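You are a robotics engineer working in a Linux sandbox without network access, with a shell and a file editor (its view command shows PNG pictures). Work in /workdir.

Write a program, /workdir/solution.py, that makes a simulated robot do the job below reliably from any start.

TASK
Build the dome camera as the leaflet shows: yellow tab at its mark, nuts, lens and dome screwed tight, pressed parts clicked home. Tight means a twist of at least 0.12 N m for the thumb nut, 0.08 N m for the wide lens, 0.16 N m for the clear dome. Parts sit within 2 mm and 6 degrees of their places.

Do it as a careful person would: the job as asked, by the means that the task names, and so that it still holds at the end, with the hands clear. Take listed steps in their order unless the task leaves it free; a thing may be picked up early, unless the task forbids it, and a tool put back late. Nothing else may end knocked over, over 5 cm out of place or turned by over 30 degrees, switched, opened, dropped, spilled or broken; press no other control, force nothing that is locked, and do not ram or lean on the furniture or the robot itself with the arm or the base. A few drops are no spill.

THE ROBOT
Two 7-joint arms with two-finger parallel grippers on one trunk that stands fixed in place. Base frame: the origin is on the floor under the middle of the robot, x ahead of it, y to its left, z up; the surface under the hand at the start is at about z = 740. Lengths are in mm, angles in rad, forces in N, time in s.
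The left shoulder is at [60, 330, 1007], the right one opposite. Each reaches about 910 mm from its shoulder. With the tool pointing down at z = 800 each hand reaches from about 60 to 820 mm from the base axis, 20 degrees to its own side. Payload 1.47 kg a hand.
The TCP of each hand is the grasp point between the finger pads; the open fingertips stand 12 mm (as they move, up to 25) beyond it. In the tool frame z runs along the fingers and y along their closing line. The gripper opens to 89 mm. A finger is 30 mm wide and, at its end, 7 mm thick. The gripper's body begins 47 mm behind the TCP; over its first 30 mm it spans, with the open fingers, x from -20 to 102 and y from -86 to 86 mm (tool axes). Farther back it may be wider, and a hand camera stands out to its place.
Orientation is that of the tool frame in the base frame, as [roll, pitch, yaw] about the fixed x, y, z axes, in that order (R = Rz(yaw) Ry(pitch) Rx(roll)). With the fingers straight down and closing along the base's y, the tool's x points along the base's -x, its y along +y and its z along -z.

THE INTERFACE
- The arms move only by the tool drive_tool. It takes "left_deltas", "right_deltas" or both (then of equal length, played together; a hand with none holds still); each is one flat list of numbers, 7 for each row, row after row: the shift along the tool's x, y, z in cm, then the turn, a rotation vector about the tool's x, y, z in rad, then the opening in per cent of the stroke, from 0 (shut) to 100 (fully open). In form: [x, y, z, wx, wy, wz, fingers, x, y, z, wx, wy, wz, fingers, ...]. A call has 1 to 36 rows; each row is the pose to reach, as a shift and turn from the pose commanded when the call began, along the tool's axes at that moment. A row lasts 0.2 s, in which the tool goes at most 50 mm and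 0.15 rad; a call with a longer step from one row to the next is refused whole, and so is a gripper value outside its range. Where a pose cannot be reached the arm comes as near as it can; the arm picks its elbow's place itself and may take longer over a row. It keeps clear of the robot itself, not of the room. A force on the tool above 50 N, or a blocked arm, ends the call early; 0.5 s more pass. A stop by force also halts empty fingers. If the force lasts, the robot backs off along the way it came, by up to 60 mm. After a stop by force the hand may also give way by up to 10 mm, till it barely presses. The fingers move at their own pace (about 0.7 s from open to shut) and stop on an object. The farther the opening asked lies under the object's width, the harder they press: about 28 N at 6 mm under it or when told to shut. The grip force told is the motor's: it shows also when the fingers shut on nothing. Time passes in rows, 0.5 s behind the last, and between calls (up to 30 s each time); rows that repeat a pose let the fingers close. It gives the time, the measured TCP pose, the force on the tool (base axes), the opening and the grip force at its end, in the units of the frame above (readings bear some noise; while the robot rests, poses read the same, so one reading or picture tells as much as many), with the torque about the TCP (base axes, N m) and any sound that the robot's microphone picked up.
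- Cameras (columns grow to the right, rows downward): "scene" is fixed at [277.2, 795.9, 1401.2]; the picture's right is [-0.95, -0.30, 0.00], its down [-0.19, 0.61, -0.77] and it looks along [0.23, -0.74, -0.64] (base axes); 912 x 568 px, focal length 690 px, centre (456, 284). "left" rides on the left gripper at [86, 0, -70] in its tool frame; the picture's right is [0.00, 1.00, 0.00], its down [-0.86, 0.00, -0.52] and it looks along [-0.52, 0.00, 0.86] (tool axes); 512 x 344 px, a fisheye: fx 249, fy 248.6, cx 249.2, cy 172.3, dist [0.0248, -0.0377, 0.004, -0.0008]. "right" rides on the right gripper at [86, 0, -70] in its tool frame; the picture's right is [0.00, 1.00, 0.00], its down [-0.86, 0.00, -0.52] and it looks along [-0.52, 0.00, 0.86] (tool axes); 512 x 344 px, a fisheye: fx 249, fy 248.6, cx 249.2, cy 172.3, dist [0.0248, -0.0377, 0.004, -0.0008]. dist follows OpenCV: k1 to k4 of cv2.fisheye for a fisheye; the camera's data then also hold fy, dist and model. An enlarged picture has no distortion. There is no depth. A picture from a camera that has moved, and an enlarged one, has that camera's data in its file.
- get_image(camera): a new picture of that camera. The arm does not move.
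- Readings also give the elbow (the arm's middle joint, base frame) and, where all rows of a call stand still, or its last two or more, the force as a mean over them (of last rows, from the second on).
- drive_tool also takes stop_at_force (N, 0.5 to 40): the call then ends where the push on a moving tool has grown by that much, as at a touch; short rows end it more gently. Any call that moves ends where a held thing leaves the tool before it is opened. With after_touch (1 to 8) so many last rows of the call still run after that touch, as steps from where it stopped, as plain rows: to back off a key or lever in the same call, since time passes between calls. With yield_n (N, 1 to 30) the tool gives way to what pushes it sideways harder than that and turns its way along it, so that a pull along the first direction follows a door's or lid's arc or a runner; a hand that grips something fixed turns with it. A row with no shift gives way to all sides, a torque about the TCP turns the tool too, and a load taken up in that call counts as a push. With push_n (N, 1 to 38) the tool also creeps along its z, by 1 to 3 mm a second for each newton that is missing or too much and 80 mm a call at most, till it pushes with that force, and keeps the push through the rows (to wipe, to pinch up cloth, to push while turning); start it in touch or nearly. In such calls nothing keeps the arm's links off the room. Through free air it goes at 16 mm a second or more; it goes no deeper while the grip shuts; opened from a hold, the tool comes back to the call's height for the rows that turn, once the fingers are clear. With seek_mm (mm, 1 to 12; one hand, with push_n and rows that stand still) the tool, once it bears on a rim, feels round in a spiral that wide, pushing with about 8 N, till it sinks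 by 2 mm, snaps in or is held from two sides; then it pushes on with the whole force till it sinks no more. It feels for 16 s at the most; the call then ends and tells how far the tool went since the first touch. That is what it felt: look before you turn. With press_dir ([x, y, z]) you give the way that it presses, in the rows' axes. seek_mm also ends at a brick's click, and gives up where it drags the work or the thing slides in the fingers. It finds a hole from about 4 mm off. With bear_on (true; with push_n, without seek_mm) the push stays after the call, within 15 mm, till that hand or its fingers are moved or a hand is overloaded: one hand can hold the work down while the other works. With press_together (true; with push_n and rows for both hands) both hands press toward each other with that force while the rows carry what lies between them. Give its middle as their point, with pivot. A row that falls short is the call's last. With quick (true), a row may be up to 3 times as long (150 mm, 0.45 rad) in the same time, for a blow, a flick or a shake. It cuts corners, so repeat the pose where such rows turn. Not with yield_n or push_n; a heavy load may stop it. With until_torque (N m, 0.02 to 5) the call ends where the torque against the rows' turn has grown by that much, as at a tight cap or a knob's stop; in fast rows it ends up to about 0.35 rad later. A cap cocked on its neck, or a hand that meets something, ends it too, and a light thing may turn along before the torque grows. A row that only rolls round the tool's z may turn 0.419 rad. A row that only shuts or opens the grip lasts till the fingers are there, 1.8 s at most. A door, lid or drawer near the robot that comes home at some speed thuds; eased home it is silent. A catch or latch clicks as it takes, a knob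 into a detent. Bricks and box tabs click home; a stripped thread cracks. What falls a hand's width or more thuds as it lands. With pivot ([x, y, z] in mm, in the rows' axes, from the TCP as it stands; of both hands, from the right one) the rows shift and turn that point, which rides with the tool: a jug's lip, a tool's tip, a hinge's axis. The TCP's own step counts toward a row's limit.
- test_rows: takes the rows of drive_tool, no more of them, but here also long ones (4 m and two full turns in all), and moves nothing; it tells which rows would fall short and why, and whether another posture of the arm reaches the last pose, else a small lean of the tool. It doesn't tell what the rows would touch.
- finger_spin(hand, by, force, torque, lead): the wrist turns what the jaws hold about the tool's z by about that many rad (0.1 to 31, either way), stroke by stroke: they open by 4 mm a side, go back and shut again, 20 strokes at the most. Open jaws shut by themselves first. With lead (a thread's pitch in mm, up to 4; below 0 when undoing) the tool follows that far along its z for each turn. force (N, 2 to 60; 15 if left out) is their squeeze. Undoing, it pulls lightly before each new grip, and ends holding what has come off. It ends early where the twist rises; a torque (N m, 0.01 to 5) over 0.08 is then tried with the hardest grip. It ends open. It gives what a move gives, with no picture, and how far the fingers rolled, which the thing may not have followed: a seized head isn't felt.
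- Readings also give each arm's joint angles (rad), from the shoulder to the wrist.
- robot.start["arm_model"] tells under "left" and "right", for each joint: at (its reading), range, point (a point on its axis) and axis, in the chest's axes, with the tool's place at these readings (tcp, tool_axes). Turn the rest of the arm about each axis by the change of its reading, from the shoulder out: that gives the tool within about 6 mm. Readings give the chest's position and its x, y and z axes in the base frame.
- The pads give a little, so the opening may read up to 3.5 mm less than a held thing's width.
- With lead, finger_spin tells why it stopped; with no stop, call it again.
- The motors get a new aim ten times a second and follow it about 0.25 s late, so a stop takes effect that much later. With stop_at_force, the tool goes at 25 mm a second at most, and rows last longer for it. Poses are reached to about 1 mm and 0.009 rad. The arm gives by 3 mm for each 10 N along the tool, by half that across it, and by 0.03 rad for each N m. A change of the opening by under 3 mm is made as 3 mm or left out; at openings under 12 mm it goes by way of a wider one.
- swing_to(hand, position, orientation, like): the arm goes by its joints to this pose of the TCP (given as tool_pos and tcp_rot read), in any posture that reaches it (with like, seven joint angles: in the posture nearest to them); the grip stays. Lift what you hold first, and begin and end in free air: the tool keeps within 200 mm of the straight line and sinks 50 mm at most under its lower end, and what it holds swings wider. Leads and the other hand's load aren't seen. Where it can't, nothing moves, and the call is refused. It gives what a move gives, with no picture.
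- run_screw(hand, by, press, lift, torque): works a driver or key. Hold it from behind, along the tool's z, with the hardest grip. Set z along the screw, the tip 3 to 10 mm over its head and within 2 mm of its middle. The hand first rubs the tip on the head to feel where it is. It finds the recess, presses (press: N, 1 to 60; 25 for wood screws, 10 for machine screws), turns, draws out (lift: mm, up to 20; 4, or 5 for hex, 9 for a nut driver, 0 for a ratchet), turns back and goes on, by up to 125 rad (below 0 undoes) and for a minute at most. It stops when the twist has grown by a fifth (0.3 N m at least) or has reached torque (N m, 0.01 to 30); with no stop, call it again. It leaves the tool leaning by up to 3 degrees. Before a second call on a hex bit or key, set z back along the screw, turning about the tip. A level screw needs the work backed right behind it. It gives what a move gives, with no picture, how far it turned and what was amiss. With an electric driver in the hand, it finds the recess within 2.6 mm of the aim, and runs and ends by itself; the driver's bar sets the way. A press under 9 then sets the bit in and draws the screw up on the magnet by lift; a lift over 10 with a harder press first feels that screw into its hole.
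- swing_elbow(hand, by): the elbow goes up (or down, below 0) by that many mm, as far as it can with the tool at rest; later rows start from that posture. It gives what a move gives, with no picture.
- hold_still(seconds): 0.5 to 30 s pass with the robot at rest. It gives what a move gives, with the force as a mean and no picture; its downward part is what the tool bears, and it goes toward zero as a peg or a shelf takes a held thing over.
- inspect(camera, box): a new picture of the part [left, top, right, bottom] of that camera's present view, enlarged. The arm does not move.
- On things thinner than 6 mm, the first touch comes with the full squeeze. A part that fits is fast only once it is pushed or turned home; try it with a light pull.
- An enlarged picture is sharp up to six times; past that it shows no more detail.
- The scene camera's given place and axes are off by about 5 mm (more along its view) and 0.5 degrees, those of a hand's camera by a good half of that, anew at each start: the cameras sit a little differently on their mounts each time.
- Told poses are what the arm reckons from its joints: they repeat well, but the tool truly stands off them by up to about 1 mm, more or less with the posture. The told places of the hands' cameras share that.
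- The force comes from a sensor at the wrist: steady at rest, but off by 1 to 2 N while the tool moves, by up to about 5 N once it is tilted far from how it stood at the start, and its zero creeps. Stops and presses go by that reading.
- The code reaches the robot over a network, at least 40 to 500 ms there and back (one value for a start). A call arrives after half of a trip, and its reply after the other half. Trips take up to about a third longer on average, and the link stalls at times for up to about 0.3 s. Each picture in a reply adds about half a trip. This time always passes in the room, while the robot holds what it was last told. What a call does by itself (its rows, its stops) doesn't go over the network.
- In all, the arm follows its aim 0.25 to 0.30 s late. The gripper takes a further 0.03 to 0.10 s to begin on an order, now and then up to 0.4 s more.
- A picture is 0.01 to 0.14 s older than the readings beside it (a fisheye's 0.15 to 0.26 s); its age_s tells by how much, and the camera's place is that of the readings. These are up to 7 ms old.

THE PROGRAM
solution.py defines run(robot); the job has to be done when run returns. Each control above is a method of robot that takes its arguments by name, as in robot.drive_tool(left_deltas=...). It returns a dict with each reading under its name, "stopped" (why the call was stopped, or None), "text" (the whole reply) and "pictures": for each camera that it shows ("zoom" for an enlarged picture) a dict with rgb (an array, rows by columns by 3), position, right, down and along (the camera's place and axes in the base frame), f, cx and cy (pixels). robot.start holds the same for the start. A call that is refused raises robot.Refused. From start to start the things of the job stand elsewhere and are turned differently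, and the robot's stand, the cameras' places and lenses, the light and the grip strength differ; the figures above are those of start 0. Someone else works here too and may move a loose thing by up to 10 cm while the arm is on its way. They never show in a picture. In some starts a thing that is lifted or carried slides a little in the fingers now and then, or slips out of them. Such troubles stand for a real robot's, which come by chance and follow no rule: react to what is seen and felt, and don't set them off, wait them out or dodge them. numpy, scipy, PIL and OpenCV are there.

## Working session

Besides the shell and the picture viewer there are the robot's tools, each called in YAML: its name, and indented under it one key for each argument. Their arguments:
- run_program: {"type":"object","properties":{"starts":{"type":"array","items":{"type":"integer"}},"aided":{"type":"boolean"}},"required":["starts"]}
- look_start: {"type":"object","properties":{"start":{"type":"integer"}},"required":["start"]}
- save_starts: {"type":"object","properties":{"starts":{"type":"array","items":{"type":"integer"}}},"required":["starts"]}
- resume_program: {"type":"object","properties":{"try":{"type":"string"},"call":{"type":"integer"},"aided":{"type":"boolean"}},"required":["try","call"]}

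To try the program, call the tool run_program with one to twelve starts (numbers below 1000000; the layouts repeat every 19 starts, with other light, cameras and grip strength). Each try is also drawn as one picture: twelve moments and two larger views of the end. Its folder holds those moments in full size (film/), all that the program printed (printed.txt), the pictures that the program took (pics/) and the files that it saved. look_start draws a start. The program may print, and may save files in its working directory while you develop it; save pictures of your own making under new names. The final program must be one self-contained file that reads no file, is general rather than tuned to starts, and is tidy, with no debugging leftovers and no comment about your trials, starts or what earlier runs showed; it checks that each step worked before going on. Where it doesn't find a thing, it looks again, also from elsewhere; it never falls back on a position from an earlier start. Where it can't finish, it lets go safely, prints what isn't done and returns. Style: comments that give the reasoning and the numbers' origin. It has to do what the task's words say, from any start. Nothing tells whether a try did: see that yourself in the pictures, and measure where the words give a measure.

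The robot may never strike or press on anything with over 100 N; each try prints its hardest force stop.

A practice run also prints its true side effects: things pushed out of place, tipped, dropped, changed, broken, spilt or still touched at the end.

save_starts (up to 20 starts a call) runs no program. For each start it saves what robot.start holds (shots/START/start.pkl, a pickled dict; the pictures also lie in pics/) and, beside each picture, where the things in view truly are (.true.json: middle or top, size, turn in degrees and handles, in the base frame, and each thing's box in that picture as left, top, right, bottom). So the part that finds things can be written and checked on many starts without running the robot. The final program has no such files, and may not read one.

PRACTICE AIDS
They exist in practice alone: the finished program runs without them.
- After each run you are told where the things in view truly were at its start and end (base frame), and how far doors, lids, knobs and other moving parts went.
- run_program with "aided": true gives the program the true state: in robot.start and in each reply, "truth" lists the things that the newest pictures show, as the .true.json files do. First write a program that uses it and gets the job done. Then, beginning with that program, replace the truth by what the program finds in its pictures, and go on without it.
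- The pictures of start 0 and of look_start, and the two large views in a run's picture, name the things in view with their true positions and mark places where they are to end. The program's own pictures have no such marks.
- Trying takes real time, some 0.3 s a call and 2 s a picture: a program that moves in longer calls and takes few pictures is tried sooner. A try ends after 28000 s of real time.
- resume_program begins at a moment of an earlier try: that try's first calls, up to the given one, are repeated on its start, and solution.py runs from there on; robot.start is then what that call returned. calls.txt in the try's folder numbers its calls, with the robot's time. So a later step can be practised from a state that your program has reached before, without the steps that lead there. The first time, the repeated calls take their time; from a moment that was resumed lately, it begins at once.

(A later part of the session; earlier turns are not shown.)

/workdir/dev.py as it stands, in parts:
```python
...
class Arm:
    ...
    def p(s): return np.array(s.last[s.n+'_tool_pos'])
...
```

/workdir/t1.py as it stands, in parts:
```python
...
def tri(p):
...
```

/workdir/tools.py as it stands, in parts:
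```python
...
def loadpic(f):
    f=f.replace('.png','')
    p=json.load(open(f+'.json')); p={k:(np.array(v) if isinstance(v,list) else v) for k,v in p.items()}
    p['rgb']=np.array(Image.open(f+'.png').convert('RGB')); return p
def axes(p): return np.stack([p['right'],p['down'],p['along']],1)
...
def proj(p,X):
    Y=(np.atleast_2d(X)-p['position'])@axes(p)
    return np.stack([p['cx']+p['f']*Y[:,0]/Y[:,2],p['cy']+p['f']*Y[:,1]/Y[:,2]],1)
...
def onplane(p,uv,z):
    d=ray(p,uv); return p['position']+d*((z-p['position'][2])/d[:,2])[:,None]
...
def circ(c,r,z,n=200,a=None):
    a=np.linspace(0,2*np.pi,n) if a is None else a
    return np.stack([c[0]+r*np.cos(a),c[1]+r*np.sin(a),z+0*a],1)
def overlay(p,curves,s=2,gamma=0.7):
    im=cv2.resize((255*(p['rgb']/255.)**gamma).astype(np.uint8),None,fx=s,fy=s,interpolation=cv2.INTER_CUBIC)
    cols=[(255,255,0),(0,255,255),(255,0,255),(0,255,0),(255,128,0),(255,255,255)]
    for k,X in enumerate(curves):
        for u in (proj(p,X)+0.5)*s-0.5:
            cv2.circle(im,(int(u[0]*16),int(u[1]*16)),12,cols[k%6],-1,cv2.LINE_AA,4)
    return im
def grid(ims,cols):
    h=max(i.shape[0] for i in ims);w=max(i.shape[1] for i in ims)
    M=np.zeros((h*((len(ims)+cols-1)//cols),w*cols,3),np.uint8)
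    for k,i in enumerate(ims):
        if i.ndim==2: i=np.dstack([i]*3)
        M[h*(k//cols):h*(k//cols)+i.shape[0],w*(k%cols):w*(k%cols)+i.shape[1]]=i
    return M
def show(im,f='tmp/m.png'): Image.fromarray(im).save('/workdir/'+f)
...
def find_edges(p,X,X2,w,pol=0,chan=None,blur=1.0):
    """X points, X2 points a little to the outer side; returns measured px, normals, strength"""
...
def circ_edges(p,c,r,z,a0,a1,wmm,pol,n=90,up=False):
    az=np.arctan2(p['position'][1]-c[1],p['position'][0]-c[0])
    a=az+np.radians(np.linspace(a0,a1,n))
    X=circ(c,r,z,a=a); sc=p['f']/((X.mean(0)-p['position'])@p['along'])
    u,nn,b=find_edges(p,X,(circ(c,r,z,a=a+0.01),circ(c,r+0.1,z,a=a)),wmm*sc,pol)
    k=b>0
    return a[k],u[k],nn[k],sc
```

View /workdir/tmp/m.png

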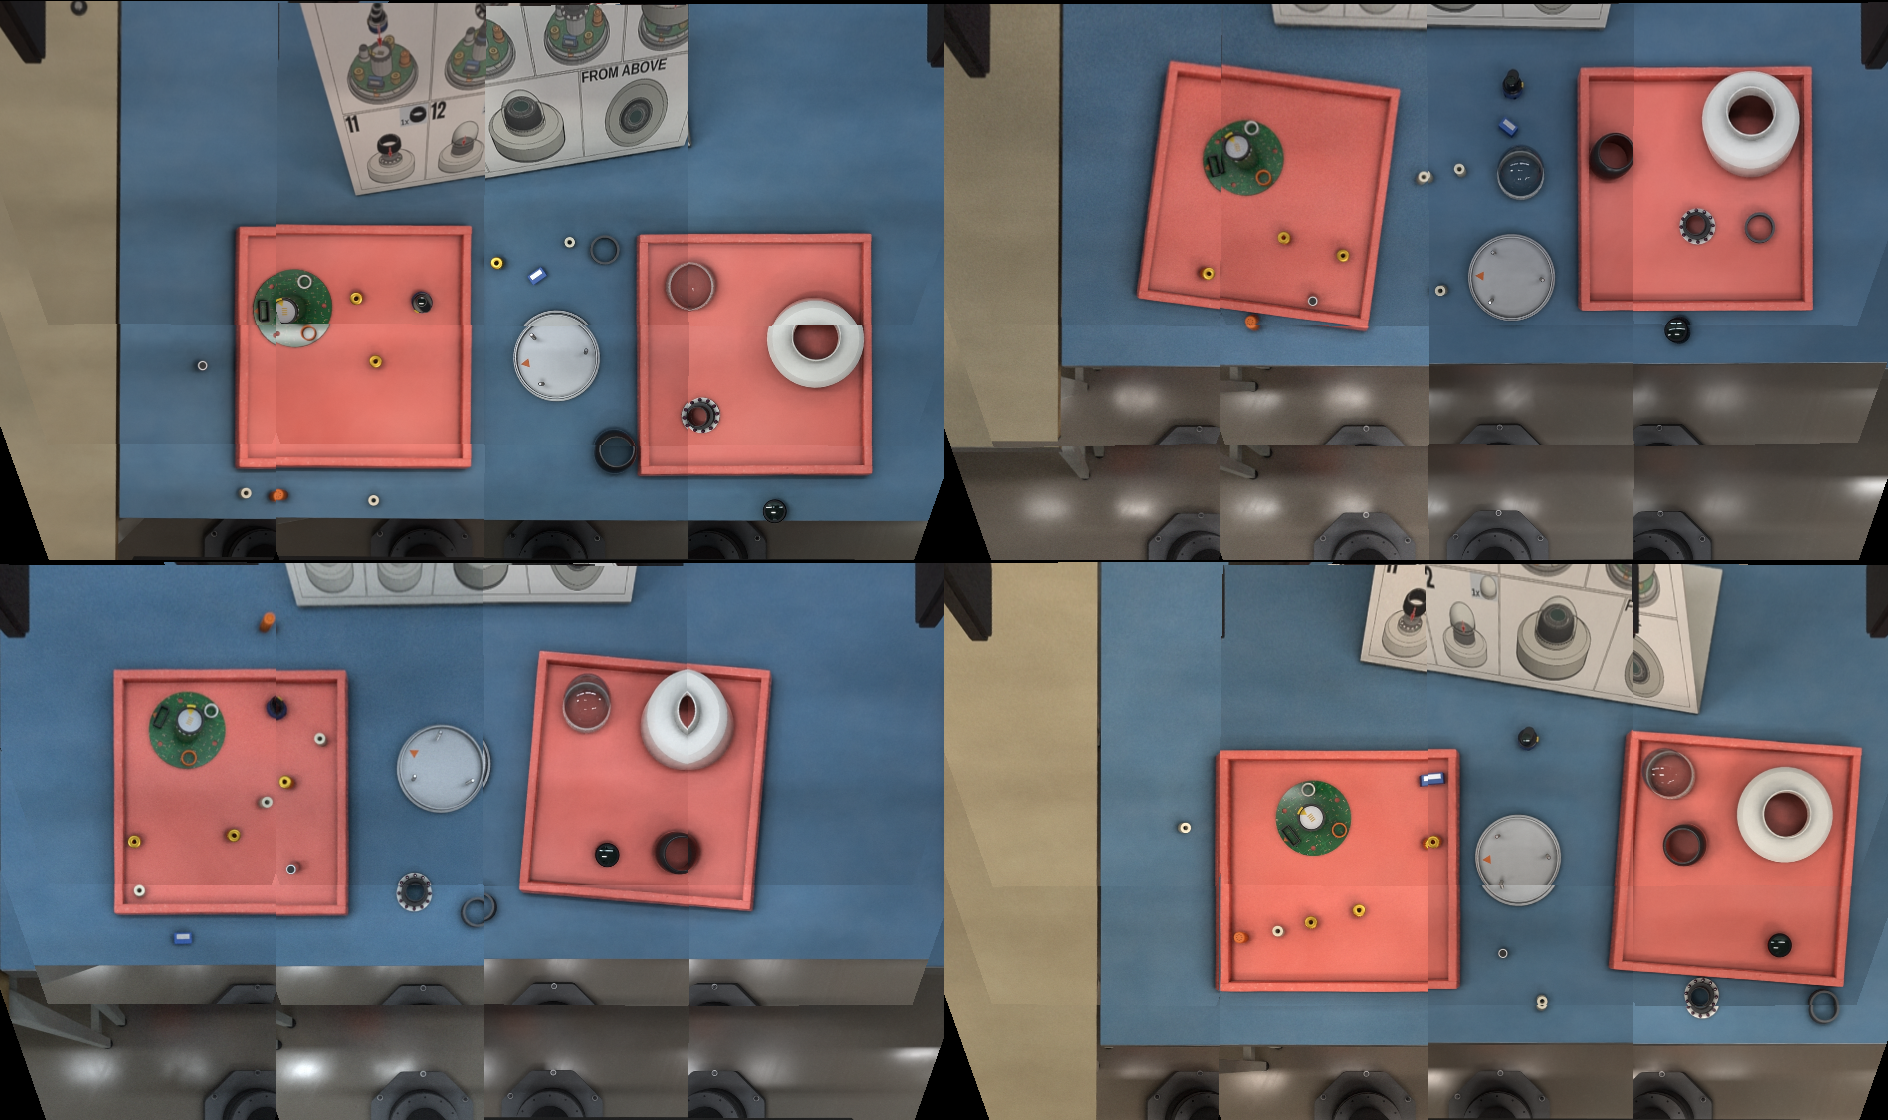

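View /workdir/tmp/m2.png

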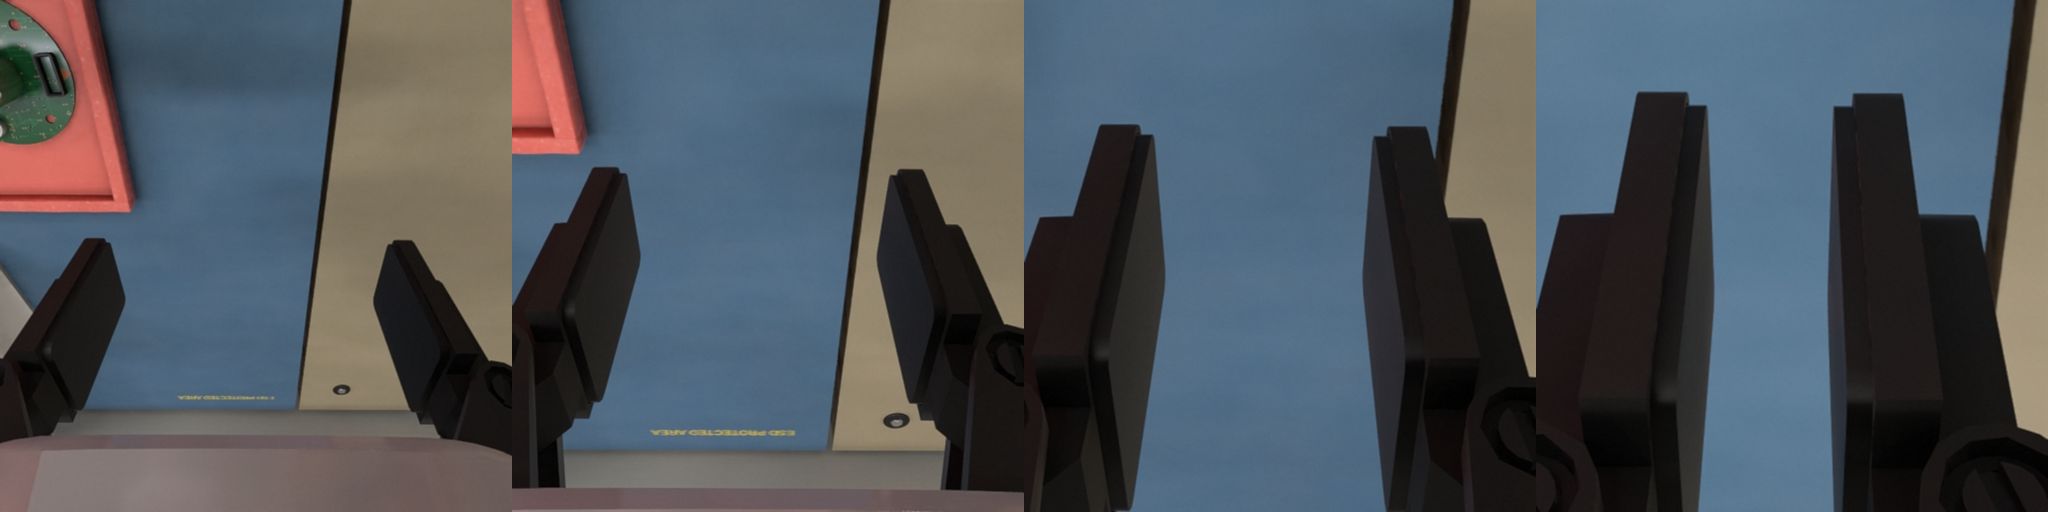

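```bash
cd /workdir; cat > t4.py <<'EOF'
from tools import *
RC=Rot.from_rotvec([-0.4256,-0.4256,1.528]).as_matrix()
def toolcam(p,c):
    q=dict(p); q['position']=np.array([86,0,-70.])+c[:3]; A=Rot.from_rotvec(c[3:6]).as_matrix()@RC
    q['right'],q['down'],q['along']=A.T; return q
# lines: axis, range, other coords (x, yoff, zoff), outward dir
G0=np.array([[0,0,-1.],[-14,0,0],[15,0,0],[15,7,0],[8,0,-18],[8,14,0]])
LN=[(0,(-10,10),(0,-1,0)),(2,(-5,-25),(0,-1,0)),(1,(3,6),(0,0,1)),(2,(-3,-11),(0,1,0)),(1,(11,13.5),(0,0,1)),(2,(-20,-28),(0,1,0))]
GAPS=[88.7,60,30,13]; TIP0=np.array([12.2,21.3,25,25.2])
def pts(G,j,s,g,tip,n=12):
    ax,rg,o=LN[j]; P=np.tile(G[j],(n,1)); P[:,ax]=np.linspace(*rg,n)
    P[:,1]=s*(g/2+P[:,1]); P[:,2]+=tip; return P
def measure(p,c,G,g,tip,w,use):
    q=toolcam(p,c); out=[]
    for j in use:
        for s in (-1,1):
            if g<20 and j<2 and abs(q['position'][1])>3: continue
            P=pts(G,j,s,g,tip); t=np.eye(3)[LN[j][0]]; o=np.array(LN[j][2])*[1,s,1]
            sc=p['f']/((P.mean(0)-q['position'])@q['along'])
            u,n,b=find_edges(q,P,(P+0.1*t,P+0.1*o),w*sc,1)
            out.append((j,s,u,n,b>6,sc))
    p['_b1.0']=q['_b1.0']
    return out
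def resid(p,c,G,g,tip,M):
    q=toolcam(p,c)
    return np.concatenate([((proj(q,pts(G,j,s,g,tip))-u)*n).sum(1)*k/sc for j,s,u,n,k,sc in M])
if __name__=='__main__':
    S=[]
    for st in range(10):
        L=pickle.load(open(f'runs/007_start{st}/log.pkl','rb'))
        for h in ['left','right']: S.append([(l['pic'],l['gap']) for l in L if l['tag']=='fingers' and l['hand']==h])
    C=np.zeros((len(S),6)); G=G0.copy(); TIP=TIP0.copy()
    for i,V in enumerate(S):
        for w in (4,2.5,1.5,1):
            use=[0,1,3] if w>3 else [0,1,2,3]
            M=[measure(p,C[i],G,g,t,w,use) for (p,g),t in zip(V[:3],TIP)]
            C[i]=least_squares(lambda c:np.concatenate([resid(p,c,G,g,t,m) for (p,g),t,m in zip(V,TIP,M)]+[c[:3]*0.05,c[3:]*200]),C[i],loss='soft_l1',f_scale=0.3).x
    print(C.mean(0),C.std(0))
    pickle.dump((C,G,TIP),open('tmp/fing.pkl','wb'))
    show(grid([overlay(toolcam(p,C[10]),[pts(G,j,s,g,t) for s in (-1,1) for j in range(6)],2) for (p,g),t in list(zip(S[10],TIP))[2:]],2))
EOF
python3 t4.py
```

```text
[ 0.31  0.15 -0.01  0.   -0.   -0.  ] [2.6  2.35 3.11 0.   0.   0.  ]
```

View /workdir/tmp/m.png

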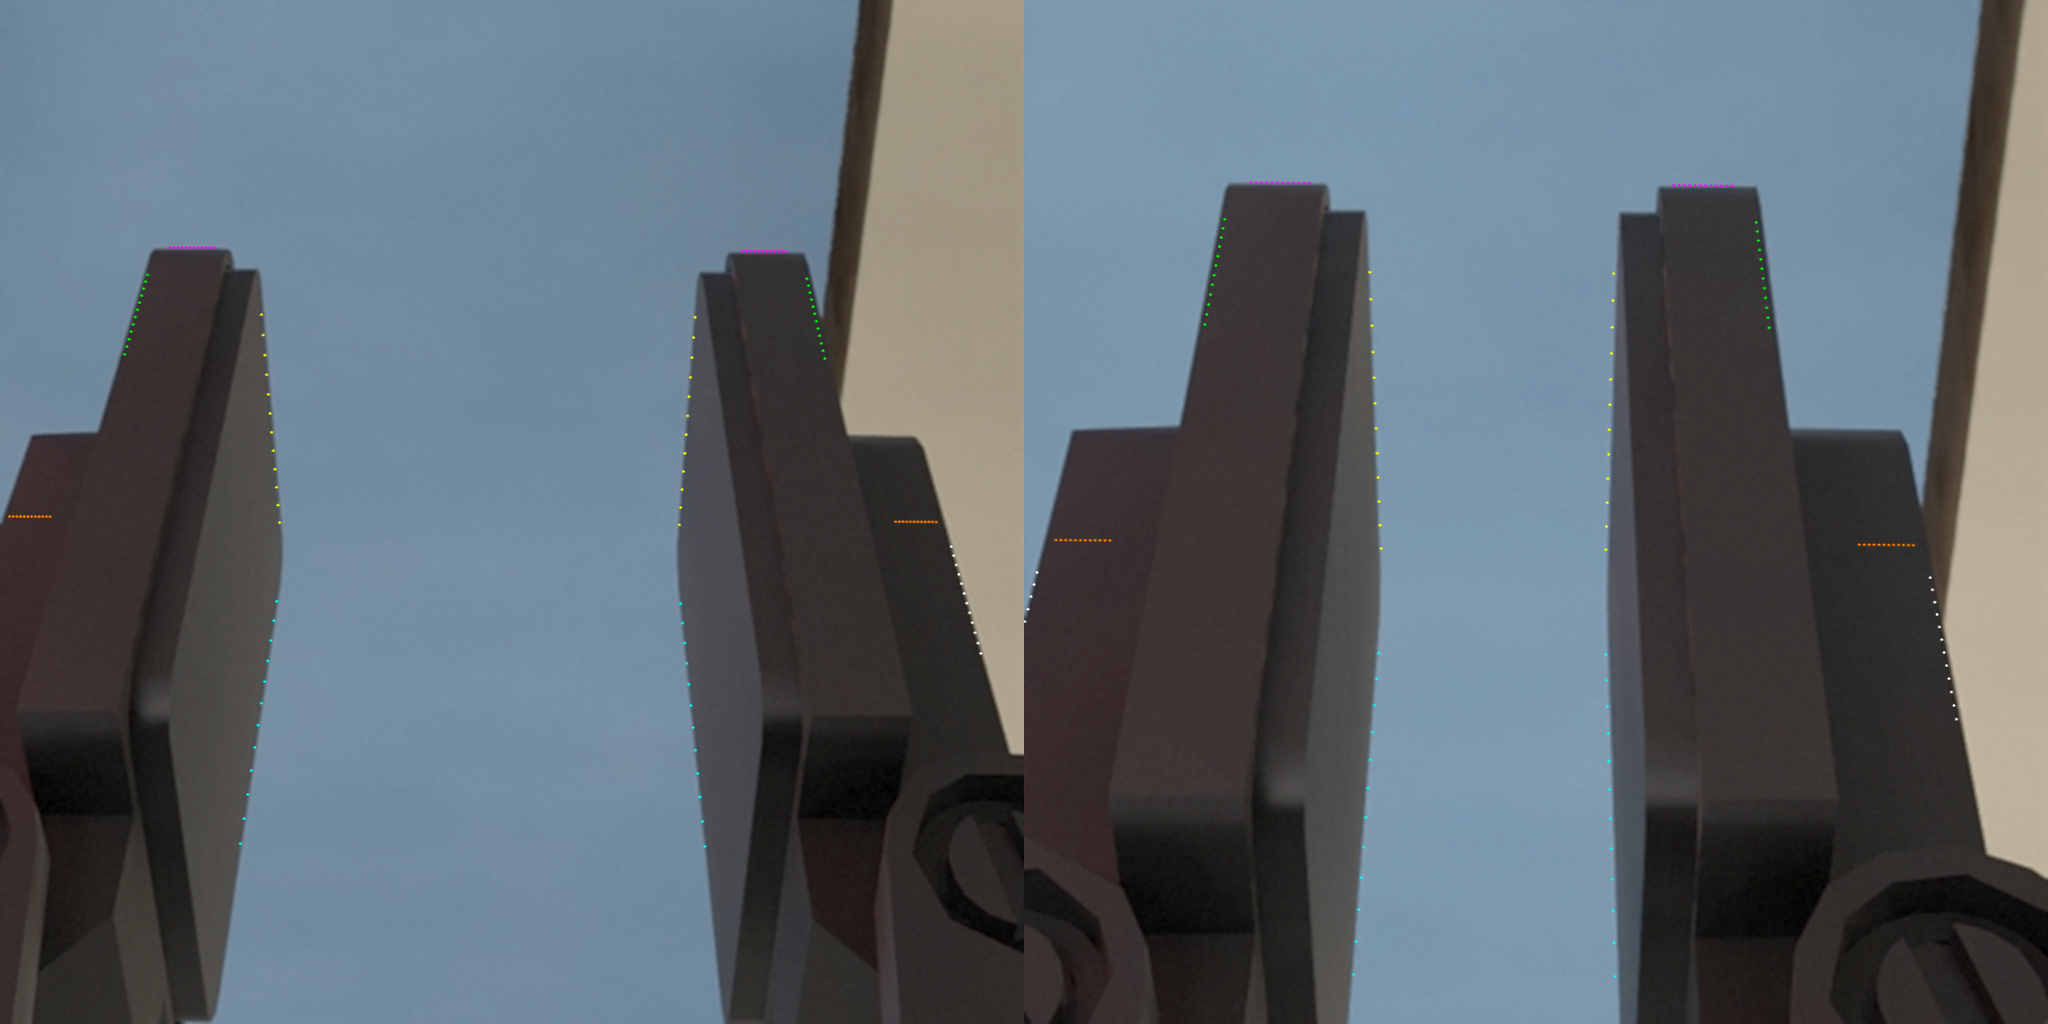

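```bash
cd /workdir; cat > t5.py <<'EOF'
from t4 import *
from scipy.sparse import lil_matrix
import t4
LN[4]=(1,(10.5,13),(0,0,1)); LN[5]=(2,(-15,-24),(0,1,0)); LN[1]=(2,(-5,-30),(0,-1,0))
S=[]
for st in range(10):
    L=pickle.load(open(f'runs/007_start{st}/log.pkl','rb'))
    for h in ['left','right']: S.append([(l['pic'],l['gap']) for l in L if l['tag']=='fingers' and l['hand']==h])
C,G,TIP=pickle.load(open('tmp/fing.pkl','rb')); G[4]=[8,0,-12.5]; DG=np.zeros(4)
def unpack(x):
    g=G.copy(); g[0,1]=g[1,1]=0; g[0,2]=x[0]; g[1,0]=x[1]; g[2,0]=x[2]; g[3,0]=x[3]; g[3,1]=x[4]; g[4,0]=x[5]; g[4,2]=x[6]; g[5,0]=x[5]; g[5,1]=x[7]
    return g,x[8:12],x[12:16],x[16:].reshape(-1,6)
x=np.r_[-1,-14,15,15,7,8,-12.5,14,TIP,DG,C.ravel()]; x0=x.copy()
for w in (1.5,0.8,0.5):
    g_,T_,D_,C_=unpack(x)
    M=[[measure(p,c,g_,g+d,t,w,range(6) if g<70 else range(4)) for (p,g),t,d in zip(V,T_,D_)] for V,c in zip(S,C_)]
    def parts(x):
        g_,T_,D_,C_=unpack(x)
        return [np.concatenate([resid(p,c,g_,g+d,t,m) for (p,g),t,d,m in zip(V,T_,D_,Ms)]+[c[:3]*0.02,c[3:]*12]) for V,c,Ms in zip(S,C_,M)]
    f=lambda x:np.concatenate(parts(x)+[(x[:16]-x0[:16])*0.05])
    n=[len(a) for a in parts(x)]; J=lil_matrix((sum(n)+16,len(x))); J[:,:16]=1; o=0
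    for i,k in enumerate(n): J[o:o+k,16+6*i:22+6*i]=1; o+=k
    from scipy.optimize._numdiff import approx_derivative, group_columns
    grp=group_columns(J)
    r=least_squares(f,x,jac=lambda x:approx_derivative(f,x,method='2-point',abs_step=1e-6,sparsity=(J,grp)).toarray(),loss='soft_l1',f_scale=0.05,x_scale='jac',max_nfev=15); x=r.x
    print(r.cost,np.sqrt(np.mean(r.fun**2)),np.median(abs(r.fun)),x[:16])
g_,T_,D_,C_=unpack(x)
print(np.c_[C_[:,:3],np.degrees(C_[:,3:]),[np.median(abs(a)) for a in parts(x)]]); print(C_.mean(0))
pickle.dump((C_,g_,T_,D_,LN),open('tmp/fing2.pkl','wb'))
EOF
time python3 t5.py
```

```text
16.172815680135056 0.15927027216419526 0.026976036422416867 [ -0.17 -14.4   14.99  16.03   6.99   7.91 -10.38  13.99  12.2   21.07  24.93  25.21   0.15  -0.09   0.03   0.25]
10.305789585247059 0.07404563522307249 0.02381788614931688 [  1.23 -20.01  12.64  12.56   7.5    3.89  -9.54  14.99  13.91  23.3   27.38  27.68   6.49   4.15   2.15   1.16]
9.574903938893717 0.06180962745792507 0.023530310902065393 [  1.22 -17.1   14.7   14.61   7.29   6.19  -9.26  14.59  12.72  21.84  25.8   26.1    3.99   2.46   1.31   0.8 ]
[[-1.    2.46 -0.78 -0.17  0.13 -0.13  0.02]
 [-2.66 -2.11  3.6  -0.3  -0.02  0.22  0.02]
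 [ 0.94 -1.58 -0.45 -0.   -0.2  -0.14  0.03]
 [-2.5   4.39  5.64  0.24 -0.2   0.2   0.03]
 [ 4.25 -3.12  0.61 -0.41 -0.06 -0.23  0.02]
 [ 3.23  2.14 -2.41  0.28 -0.3   0.08  0.04]
 [ 1.07 -1.82  0.44 -0.11  0.19  0.06  0.02]
 [ 0.62  4.13  3.28 -0.03  0.18 -0.5   0.02]
 [ 0.08 -3.3  -3.4  -0.07  0.12 -0.13  0.02]
 [ 5.2  -2.22  1.13  0.2  -0.04  0.01  0.02]
 [ 3.92  1.74 -3.11 -0.06  0.21 -0.47  0.02]
 [ 4.5   2.02 -3.04 -0.13 -0.06 -0.19  0.03]
 [ 2.38 -0.09 -4.89  0.07 -0.47 -0.26  0.03]
 [ 2.47 -1.79 -1.98  0.03 -0.19  0.18  0.03]
 [ 3.18 -0.73 -4.5  -0.11 -0.31 -0.15  0.02]
 [ 3.25 -3.77 -3.36  0.08  0.2  -0.28  0.02]
 [-3.28 -2.33  1.57 -0.23 -0.01  0.06  0.02]
 [ 6.55  0.47 -6.01  0.33 -0.01 -0.    0.02]
 [ 0.64  1.73 -4.65 -0.22 -0.21 -0.11  0.02]
 [ 3.98  3.36 -7.38 -0.25 -0.02 -0.1   0.03]]
[ 1.84 -0.02 -1.48 -0.   -0.   -0.  ]
real	0m25.359s
user	0m32.194s
sys	0m0.348s
```

```bash
cd /workdir; sed -i 's/(x\[:16\]-x0\[:16\])\*0.05/(x[:16]-x0[:16])*np.r_[[0.05]*3,3,[0.05]*6,5,0.05,[20]*4]/' t5.py; python3 t5.py
```

```text
16.705183044428658 0.16574970919551013 0.0267578382262872 [ -0.17 -14.39  14.98  16.01   6.99   7.88 -10.35  14.    12.22  21.09  24.95  25.24   0.09  -0.12   0.01   0.24]
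10.882113932507952 0.09296686606201691 0.024154447860767536 [  1.03 -15.25  15.1   15.13   7.     7.02  -9.01  13.99  12.41  21.19  25.    25.28   0.07  -0.16  -0.     0.23]
8.891547245446972 0.07992573903160634 0.023661962887199774 [  1.12 -15.37  15.04  15.     6.99   6.9   -8.93  13.98  12.42  21.19  25.    25.28   0.    -0.2   -0.03   0.21]
[[-3.8   2.4   2.26 -0.16  0.27 -0.11  0.02]
 [-5.32 -2.01  6.51 -0.29  0.07  0.22  0.02]
 [-1.97 -1.52  2.53 -0.01 -0.03 -0.14  0.04]
 [-5.19  4.13  8.4   0.21 -0.07  0.18  0.02]
 [ 1.17 -2.97  3.49 -0.41  0.13 -0.22  0.02]
 [ 0.22  2.05  0.65  0.28 -0.14  0.08  0.03]
 [-1.86 -1.73  3.38 -0.1   0.36  0.07  0.02]
 [-2.27  3.99  6.11 -0.02  0.34 -0.48  0.02]
 [-2.87 -3.08 -0.34 -0.05  0.33 -0.11  0.02]
 [ 2.11 -2.16  4.03  0.19  0.12 -0.    0.02]
 [ 0.9   1.69  0.03 -0.05  0.35 -0.46  0.02]
 [ 1.45  1.91  0.04 -0.13  0.1  -0.2   0.03]
 [-0.6  -0.01 -1.71  0.09 -0.31 -0.24  0.03]
 [-0.45 -1.68  1.1   0.04 -0.06  0.19  0.03]
 [ 0.23 -0.65 -1.28 -0.1  -0.2  -0.13  0.02]
 [ 0.27 -3.61 -0.21  0.08  0.33 -0.28  0.02]
 [-5.95 -2.21  4.51 -0.23  0.12  0.06  0.02]
 [ 3.44  0.45 -2.75  0.33  0.12 -0.01  0.03]
 [-2.26  1.69 -1.5  -0.22 -0.05 -0.1   0.02]
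 [ 0.93  3.24 -4.13 -0.24  0.15 -0.09  0.02]]
[-1.09 -0.    1.56 -0.    0.   -0.  ]
```

```bash
cd /workdir; cat >> tools.py <<'EOF'
RC=Rot.from_rotvec([-0.4256,-0.4256,1.528]).as_matrix()
def calpic(p,c):
    R=axes(p)@RC.T; q=dict(p); q['position']=p['position']+R@c[:3]
    q['right'],q['down'],q['along']=(R@Rot.from_rotvec(c[3:6]).as_matrix()@RC).T; return q
def cal0(hand):
    C=pickle.load(open('/workdir/tmp/fing2.pkl','rb'))[0]
    return C[0 if hand=='left' else 1]+[1.0,0,-1.5,0,0,0]
def P5(i): return calpic(loadpic('/workdir/runs/005_start0/pics/%03d_zoom'%i),cal0('left' if i>75 else 'right'))
def ortho_grid(p,c,z,half,res,yaw=0,step=10):
    g=np.arange(-half,half+res/2,res); R=Rot.from_euler('z',yaw).as_matrix()
    X=np.stack(np.broadcast_arrays(g[None,:],-g[:,None],0),-1).reshape(-1,3)@R.T+[c[0],c[1],z]
    uv=proj(p,X).reshape(len(g),len(g),2).astype(np.float32)
    im=cv2.remap((255*(p['rgb']/255.)**0.7).astype(np.uint8),uv[...,0],uv[...,1],cv2.INTER_CUBIC)
    for a in np.arange(-(half//step)*step,half+1,step):
        k=int(round((a+half)/res))
        if k<len(g): im[k,::4]=255; im[::4,k]=255
        cv2.putText(im,'%g'%a,(k,12),0,0.4,(255,255,0),1); cv2.putText(im,'%g'%-a,(0,k),0,0.4,(255,255,0),1)
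    return im
def side_grid(p,c,z0,half,res,step=5,h=None):
    """view rectified on the upright plane through the axis, facing the camera"""
    d=np.array(c[:2])-p['position'][:2]; d/=np.linalg.norm(d); e=np.array([-d[1],d[0],0])
    g=np.arange(-half,half+res/2,res); h=h or 2*half; zz=np.arange(h-half/2,-half/2,-res)
    X=g[None,:,None]*e+zz[:,None,None]*[0,0,1]+[c[0],c[1],z0]
    uv=proj(p,X.reshape(-1,3)).reshape(len(zz),len(g),2).astype(np.float32)
    im=cv2.remap((255*(p['rgb']/255.)**0.55).astype(np.uint8),uv[...,0],uv[...,1],cv2.INTER_CUBIC)
    for a in np.arange(-(half//step)*step,half,step):
        k=int(round((a+half)/res)); im[::4,k]=255; cv2.putText(im,'%g'%a,(k,12),0,0.4,(255,255,0),1)
    for a in np.arange(0,zz[0],step):
        k=int(round((zz[0]-a)/res)); im[k,::4]=255; cv2.putText(im,'%g'%a,(0,k),0,0.4,(255,255,0),1)
    return im
EOF
python3 - <<'EOF'
from tools import *
show(grid([ortho_grid(P5(79),[598,287],749.6,50,0.1,np.radians(-118)),ortho_grid(P5(3),[524,42],765,50,0.1,np.radians(129))],2))
EOF
```

```text
(no output)
```

View /workdir/tmp/m.png

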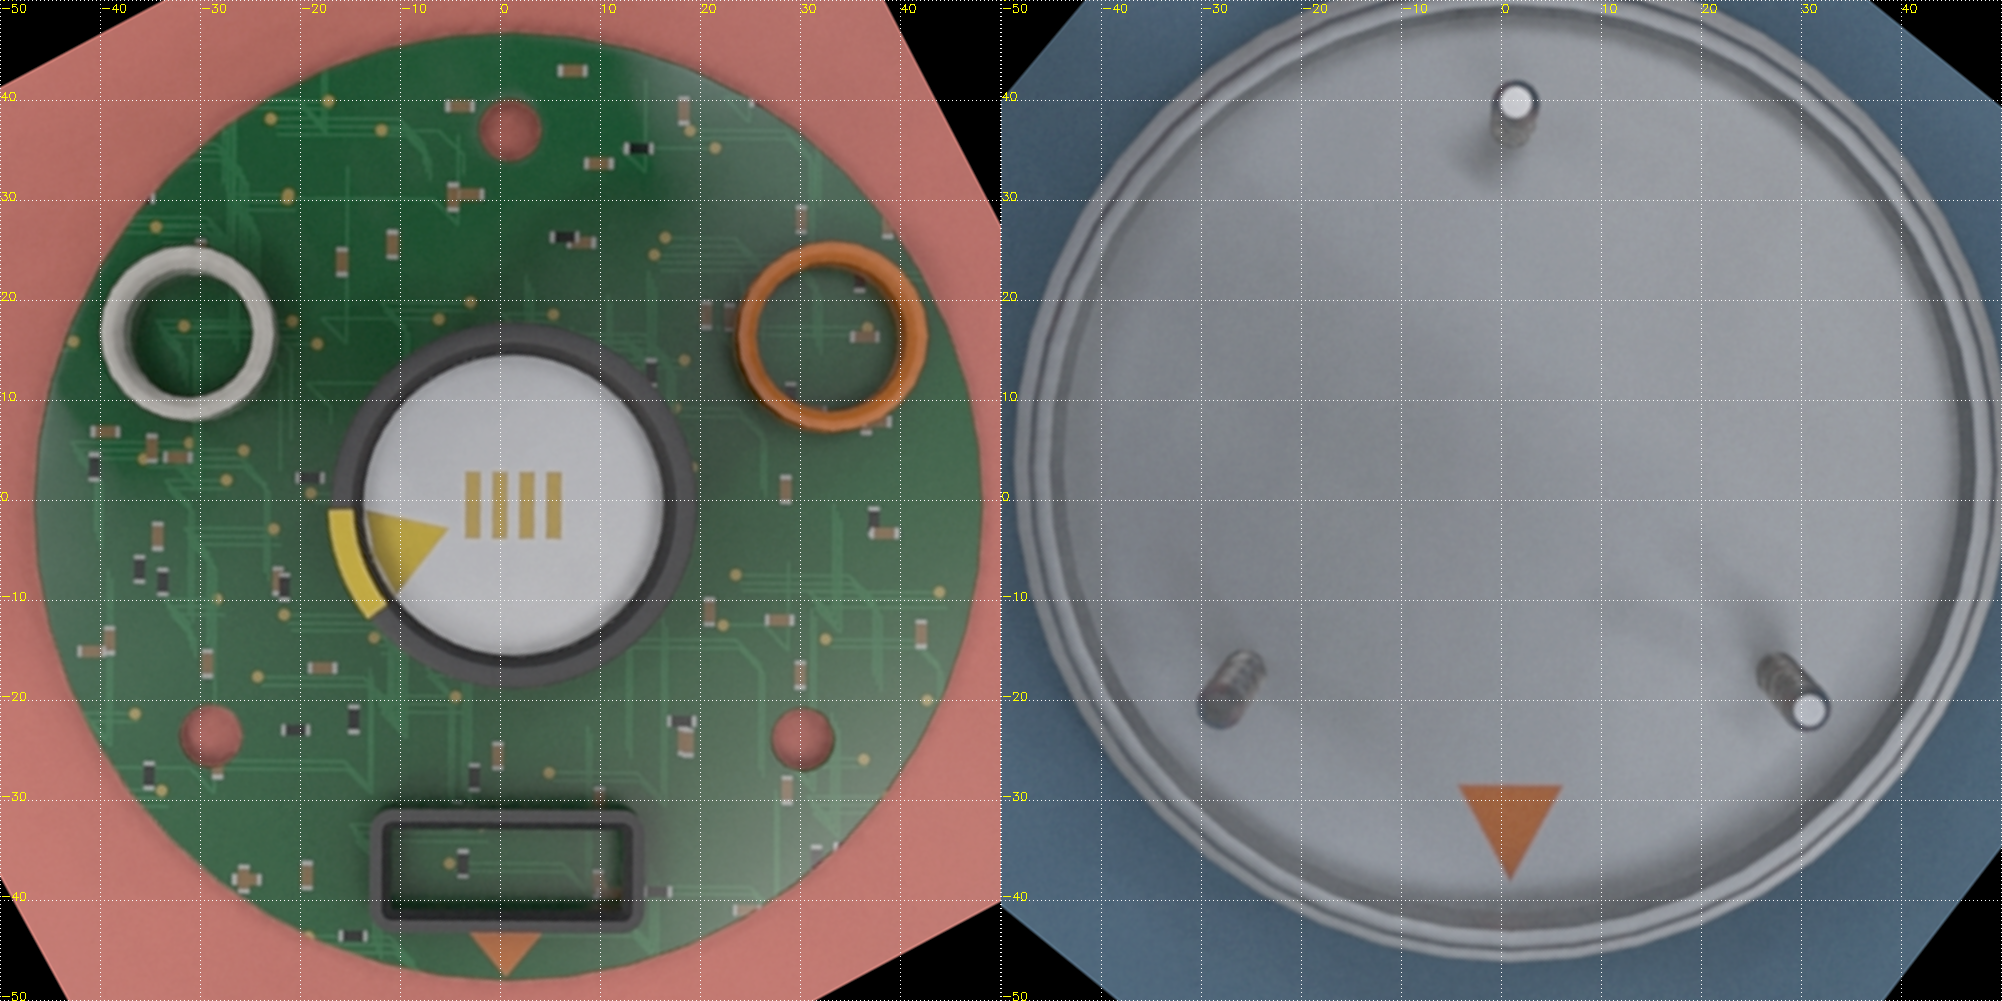

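```bash
cd /workdir; cat > t2.py <<'EOF'
exec(open('t1.py').read().split('for hand in')[0])
E=[(56,3,-85,85,-1),(52,9.5,130,230,-1),(50.4,9.5,125,235,1)]
for hand in ['right','left']:
  for k,fw in [(0,1e4),(1,1e4),(1,1)]:
    V=[]
    for l in L:
        if l['tag']=='base' and l['hand']==hand:
            p=dict(l['pic']); R=axes(p)@RC.T
            d=p['position']-l['p']-R@[86,0,-70]
            p['position']=p['position']-k*d; V.append(p)
    c0=cal0(hand)
    def corr2(p,x):
        q=calpic(p,c0+[x[0],x[1],0,0,0,0]); q['f']=q['f']*(1+x[-1]); return q
    T=[tri(p) for p in V]
    x=np.r_[0,0,743,np.zeros(3),524,42,onplane(V[0],T[0],743)[:,:2].ravel(),np.array([e[:2] for e in E]).ravel(),0]
    def rt(x):
        X=np.c_[x[8:14].reshape(3,2),[x[2]]*3]
        return [((proj(corr2(p,x),X)-t)*np.linalg.norm(X[0]-p['position'])/p['f']).ravel() for p,t in zip(V,T)]
    pri=lambda x:[x[3:6]*40,x[-1:]*fw]
    x=least_squares(lambda x:np.concatenate(rt(x)+pri(x)+[x[6:8]-[524,42]]),x).x
    x[15:20:2]+=x[2]-743
    for w in [2,1.5,1,0.7,0.6]:
        M=[]
        for p in V:
            q=corr2(p,x)
            M.append([circ_edges(q,x[6:8],x[14+2*j],740+x[15+2*j],e[2],e[3],w,e[4],40) for j,e in enumerate(E)])
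        def rc(x):
            return [[((proj(corr2(p,x),circ(x[6:8],x[14+2*j],740+x[15+2*j],a=a))-u)*n).sum(1)/sc for j,(a,u,n,sc) in enumerate(m)] for p,m in zip(V,M)]
        r=least_squares(lambda x:np.concatenate(rt(x)+pri(x)+[0.5*b for a in rc(x) for b in a]),x,loss='soft_l1',f_scale=0.15); x=r.x
    print(hand,k,'%.2f'%r.cost,x[:3],x[6:8],x[8:14]-np.tile(x[6:8],3),x[14:-1],'%.2f'%(x[-1]*100))
EOF
python3 t2.py 2>&1 | grep -v Warn
```

```text
right 0 6.06 [ -0.54   0.07 743.64] [523.66  42.09] [31.74 17.82 36.42 29.22 24.31 27.11] [55.76  3.49 52.04  9.95 50.38 10.08] -0.00
right 1 4.59 [ -0.3    0.12 743.23] [524.69  41.92] [31.73 17.7  36.39 29.11 24.29 27.01] [-3028.71   199.27    52.05     9.58    50.5      9.6 ] 0.00
right 1 5.86 [ -0.35   0.12 743.32] [524.68  41.85] [31.73 17.76 36.39 29.17 24.29 27.07] [55.76  3.31 52.03  9.65 50.48  9.66] -0.04
left 0 3.74 [ -0.78  -0.35 744.69] [525.17  41.68] [31.67 17.8  36.32 29.14 24.24 27.04] [55.61  4.63 51.93 10.92 50.37 10.93] 0.00
left 1 3.94 [ -0.51  -0.22 744.53] [524.48  40.84] [31.65 17.78 36.3  29.12 24.23 27.01] [55.57  4.43 51.9  10.69 50.36 10.7 ] -0.00
left 1 3.92 [ -0.53  -0.22 744.56] [524.48  40.84] [31.65 17.78 36.3  29.12 24.23 27.01] [55.57  4.45 51.9  10.73 50.36 10.73] -0.02
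```

```bash
cd /workdir; sed -i 's/+\[1.0,0,-1.5,0,0,0\]/+[0.55,0,-1.0,0,0,0]/' tools.py; python3 - <<'EOF'
from tools import *
ims=[side_grid(P5(84),[598,287],748,50,0.1,h=62),side_grid(P5(57),[588,-297],748,62,0.124,h=77),side_grid(P5(65),[654,-30],740,42,0.084,h=82)[:620],side_grid(P5(48),[622,-170],748,32,0.064,h=40)]
show(grid(ims,2))
ims=[side_grid(P5(40),[511,-159],748,25,0.08,h=33),side_grid(P5(32),[408,-251],748,18,0.058,h=24),side_grid(P5(71),[720,67],740,18,0.058,h=31),side_grid(P5(92),[485,292],748,12,0.04,h=21),side_grid(P5(16),[386,10],740,12,0.04,h=21),side_grid(P5(108),[512,436],748,12,0.04,h=22)]
show(grid(ims,3),'tmp/m2.png')
EOF
```

```text
(no output)
```

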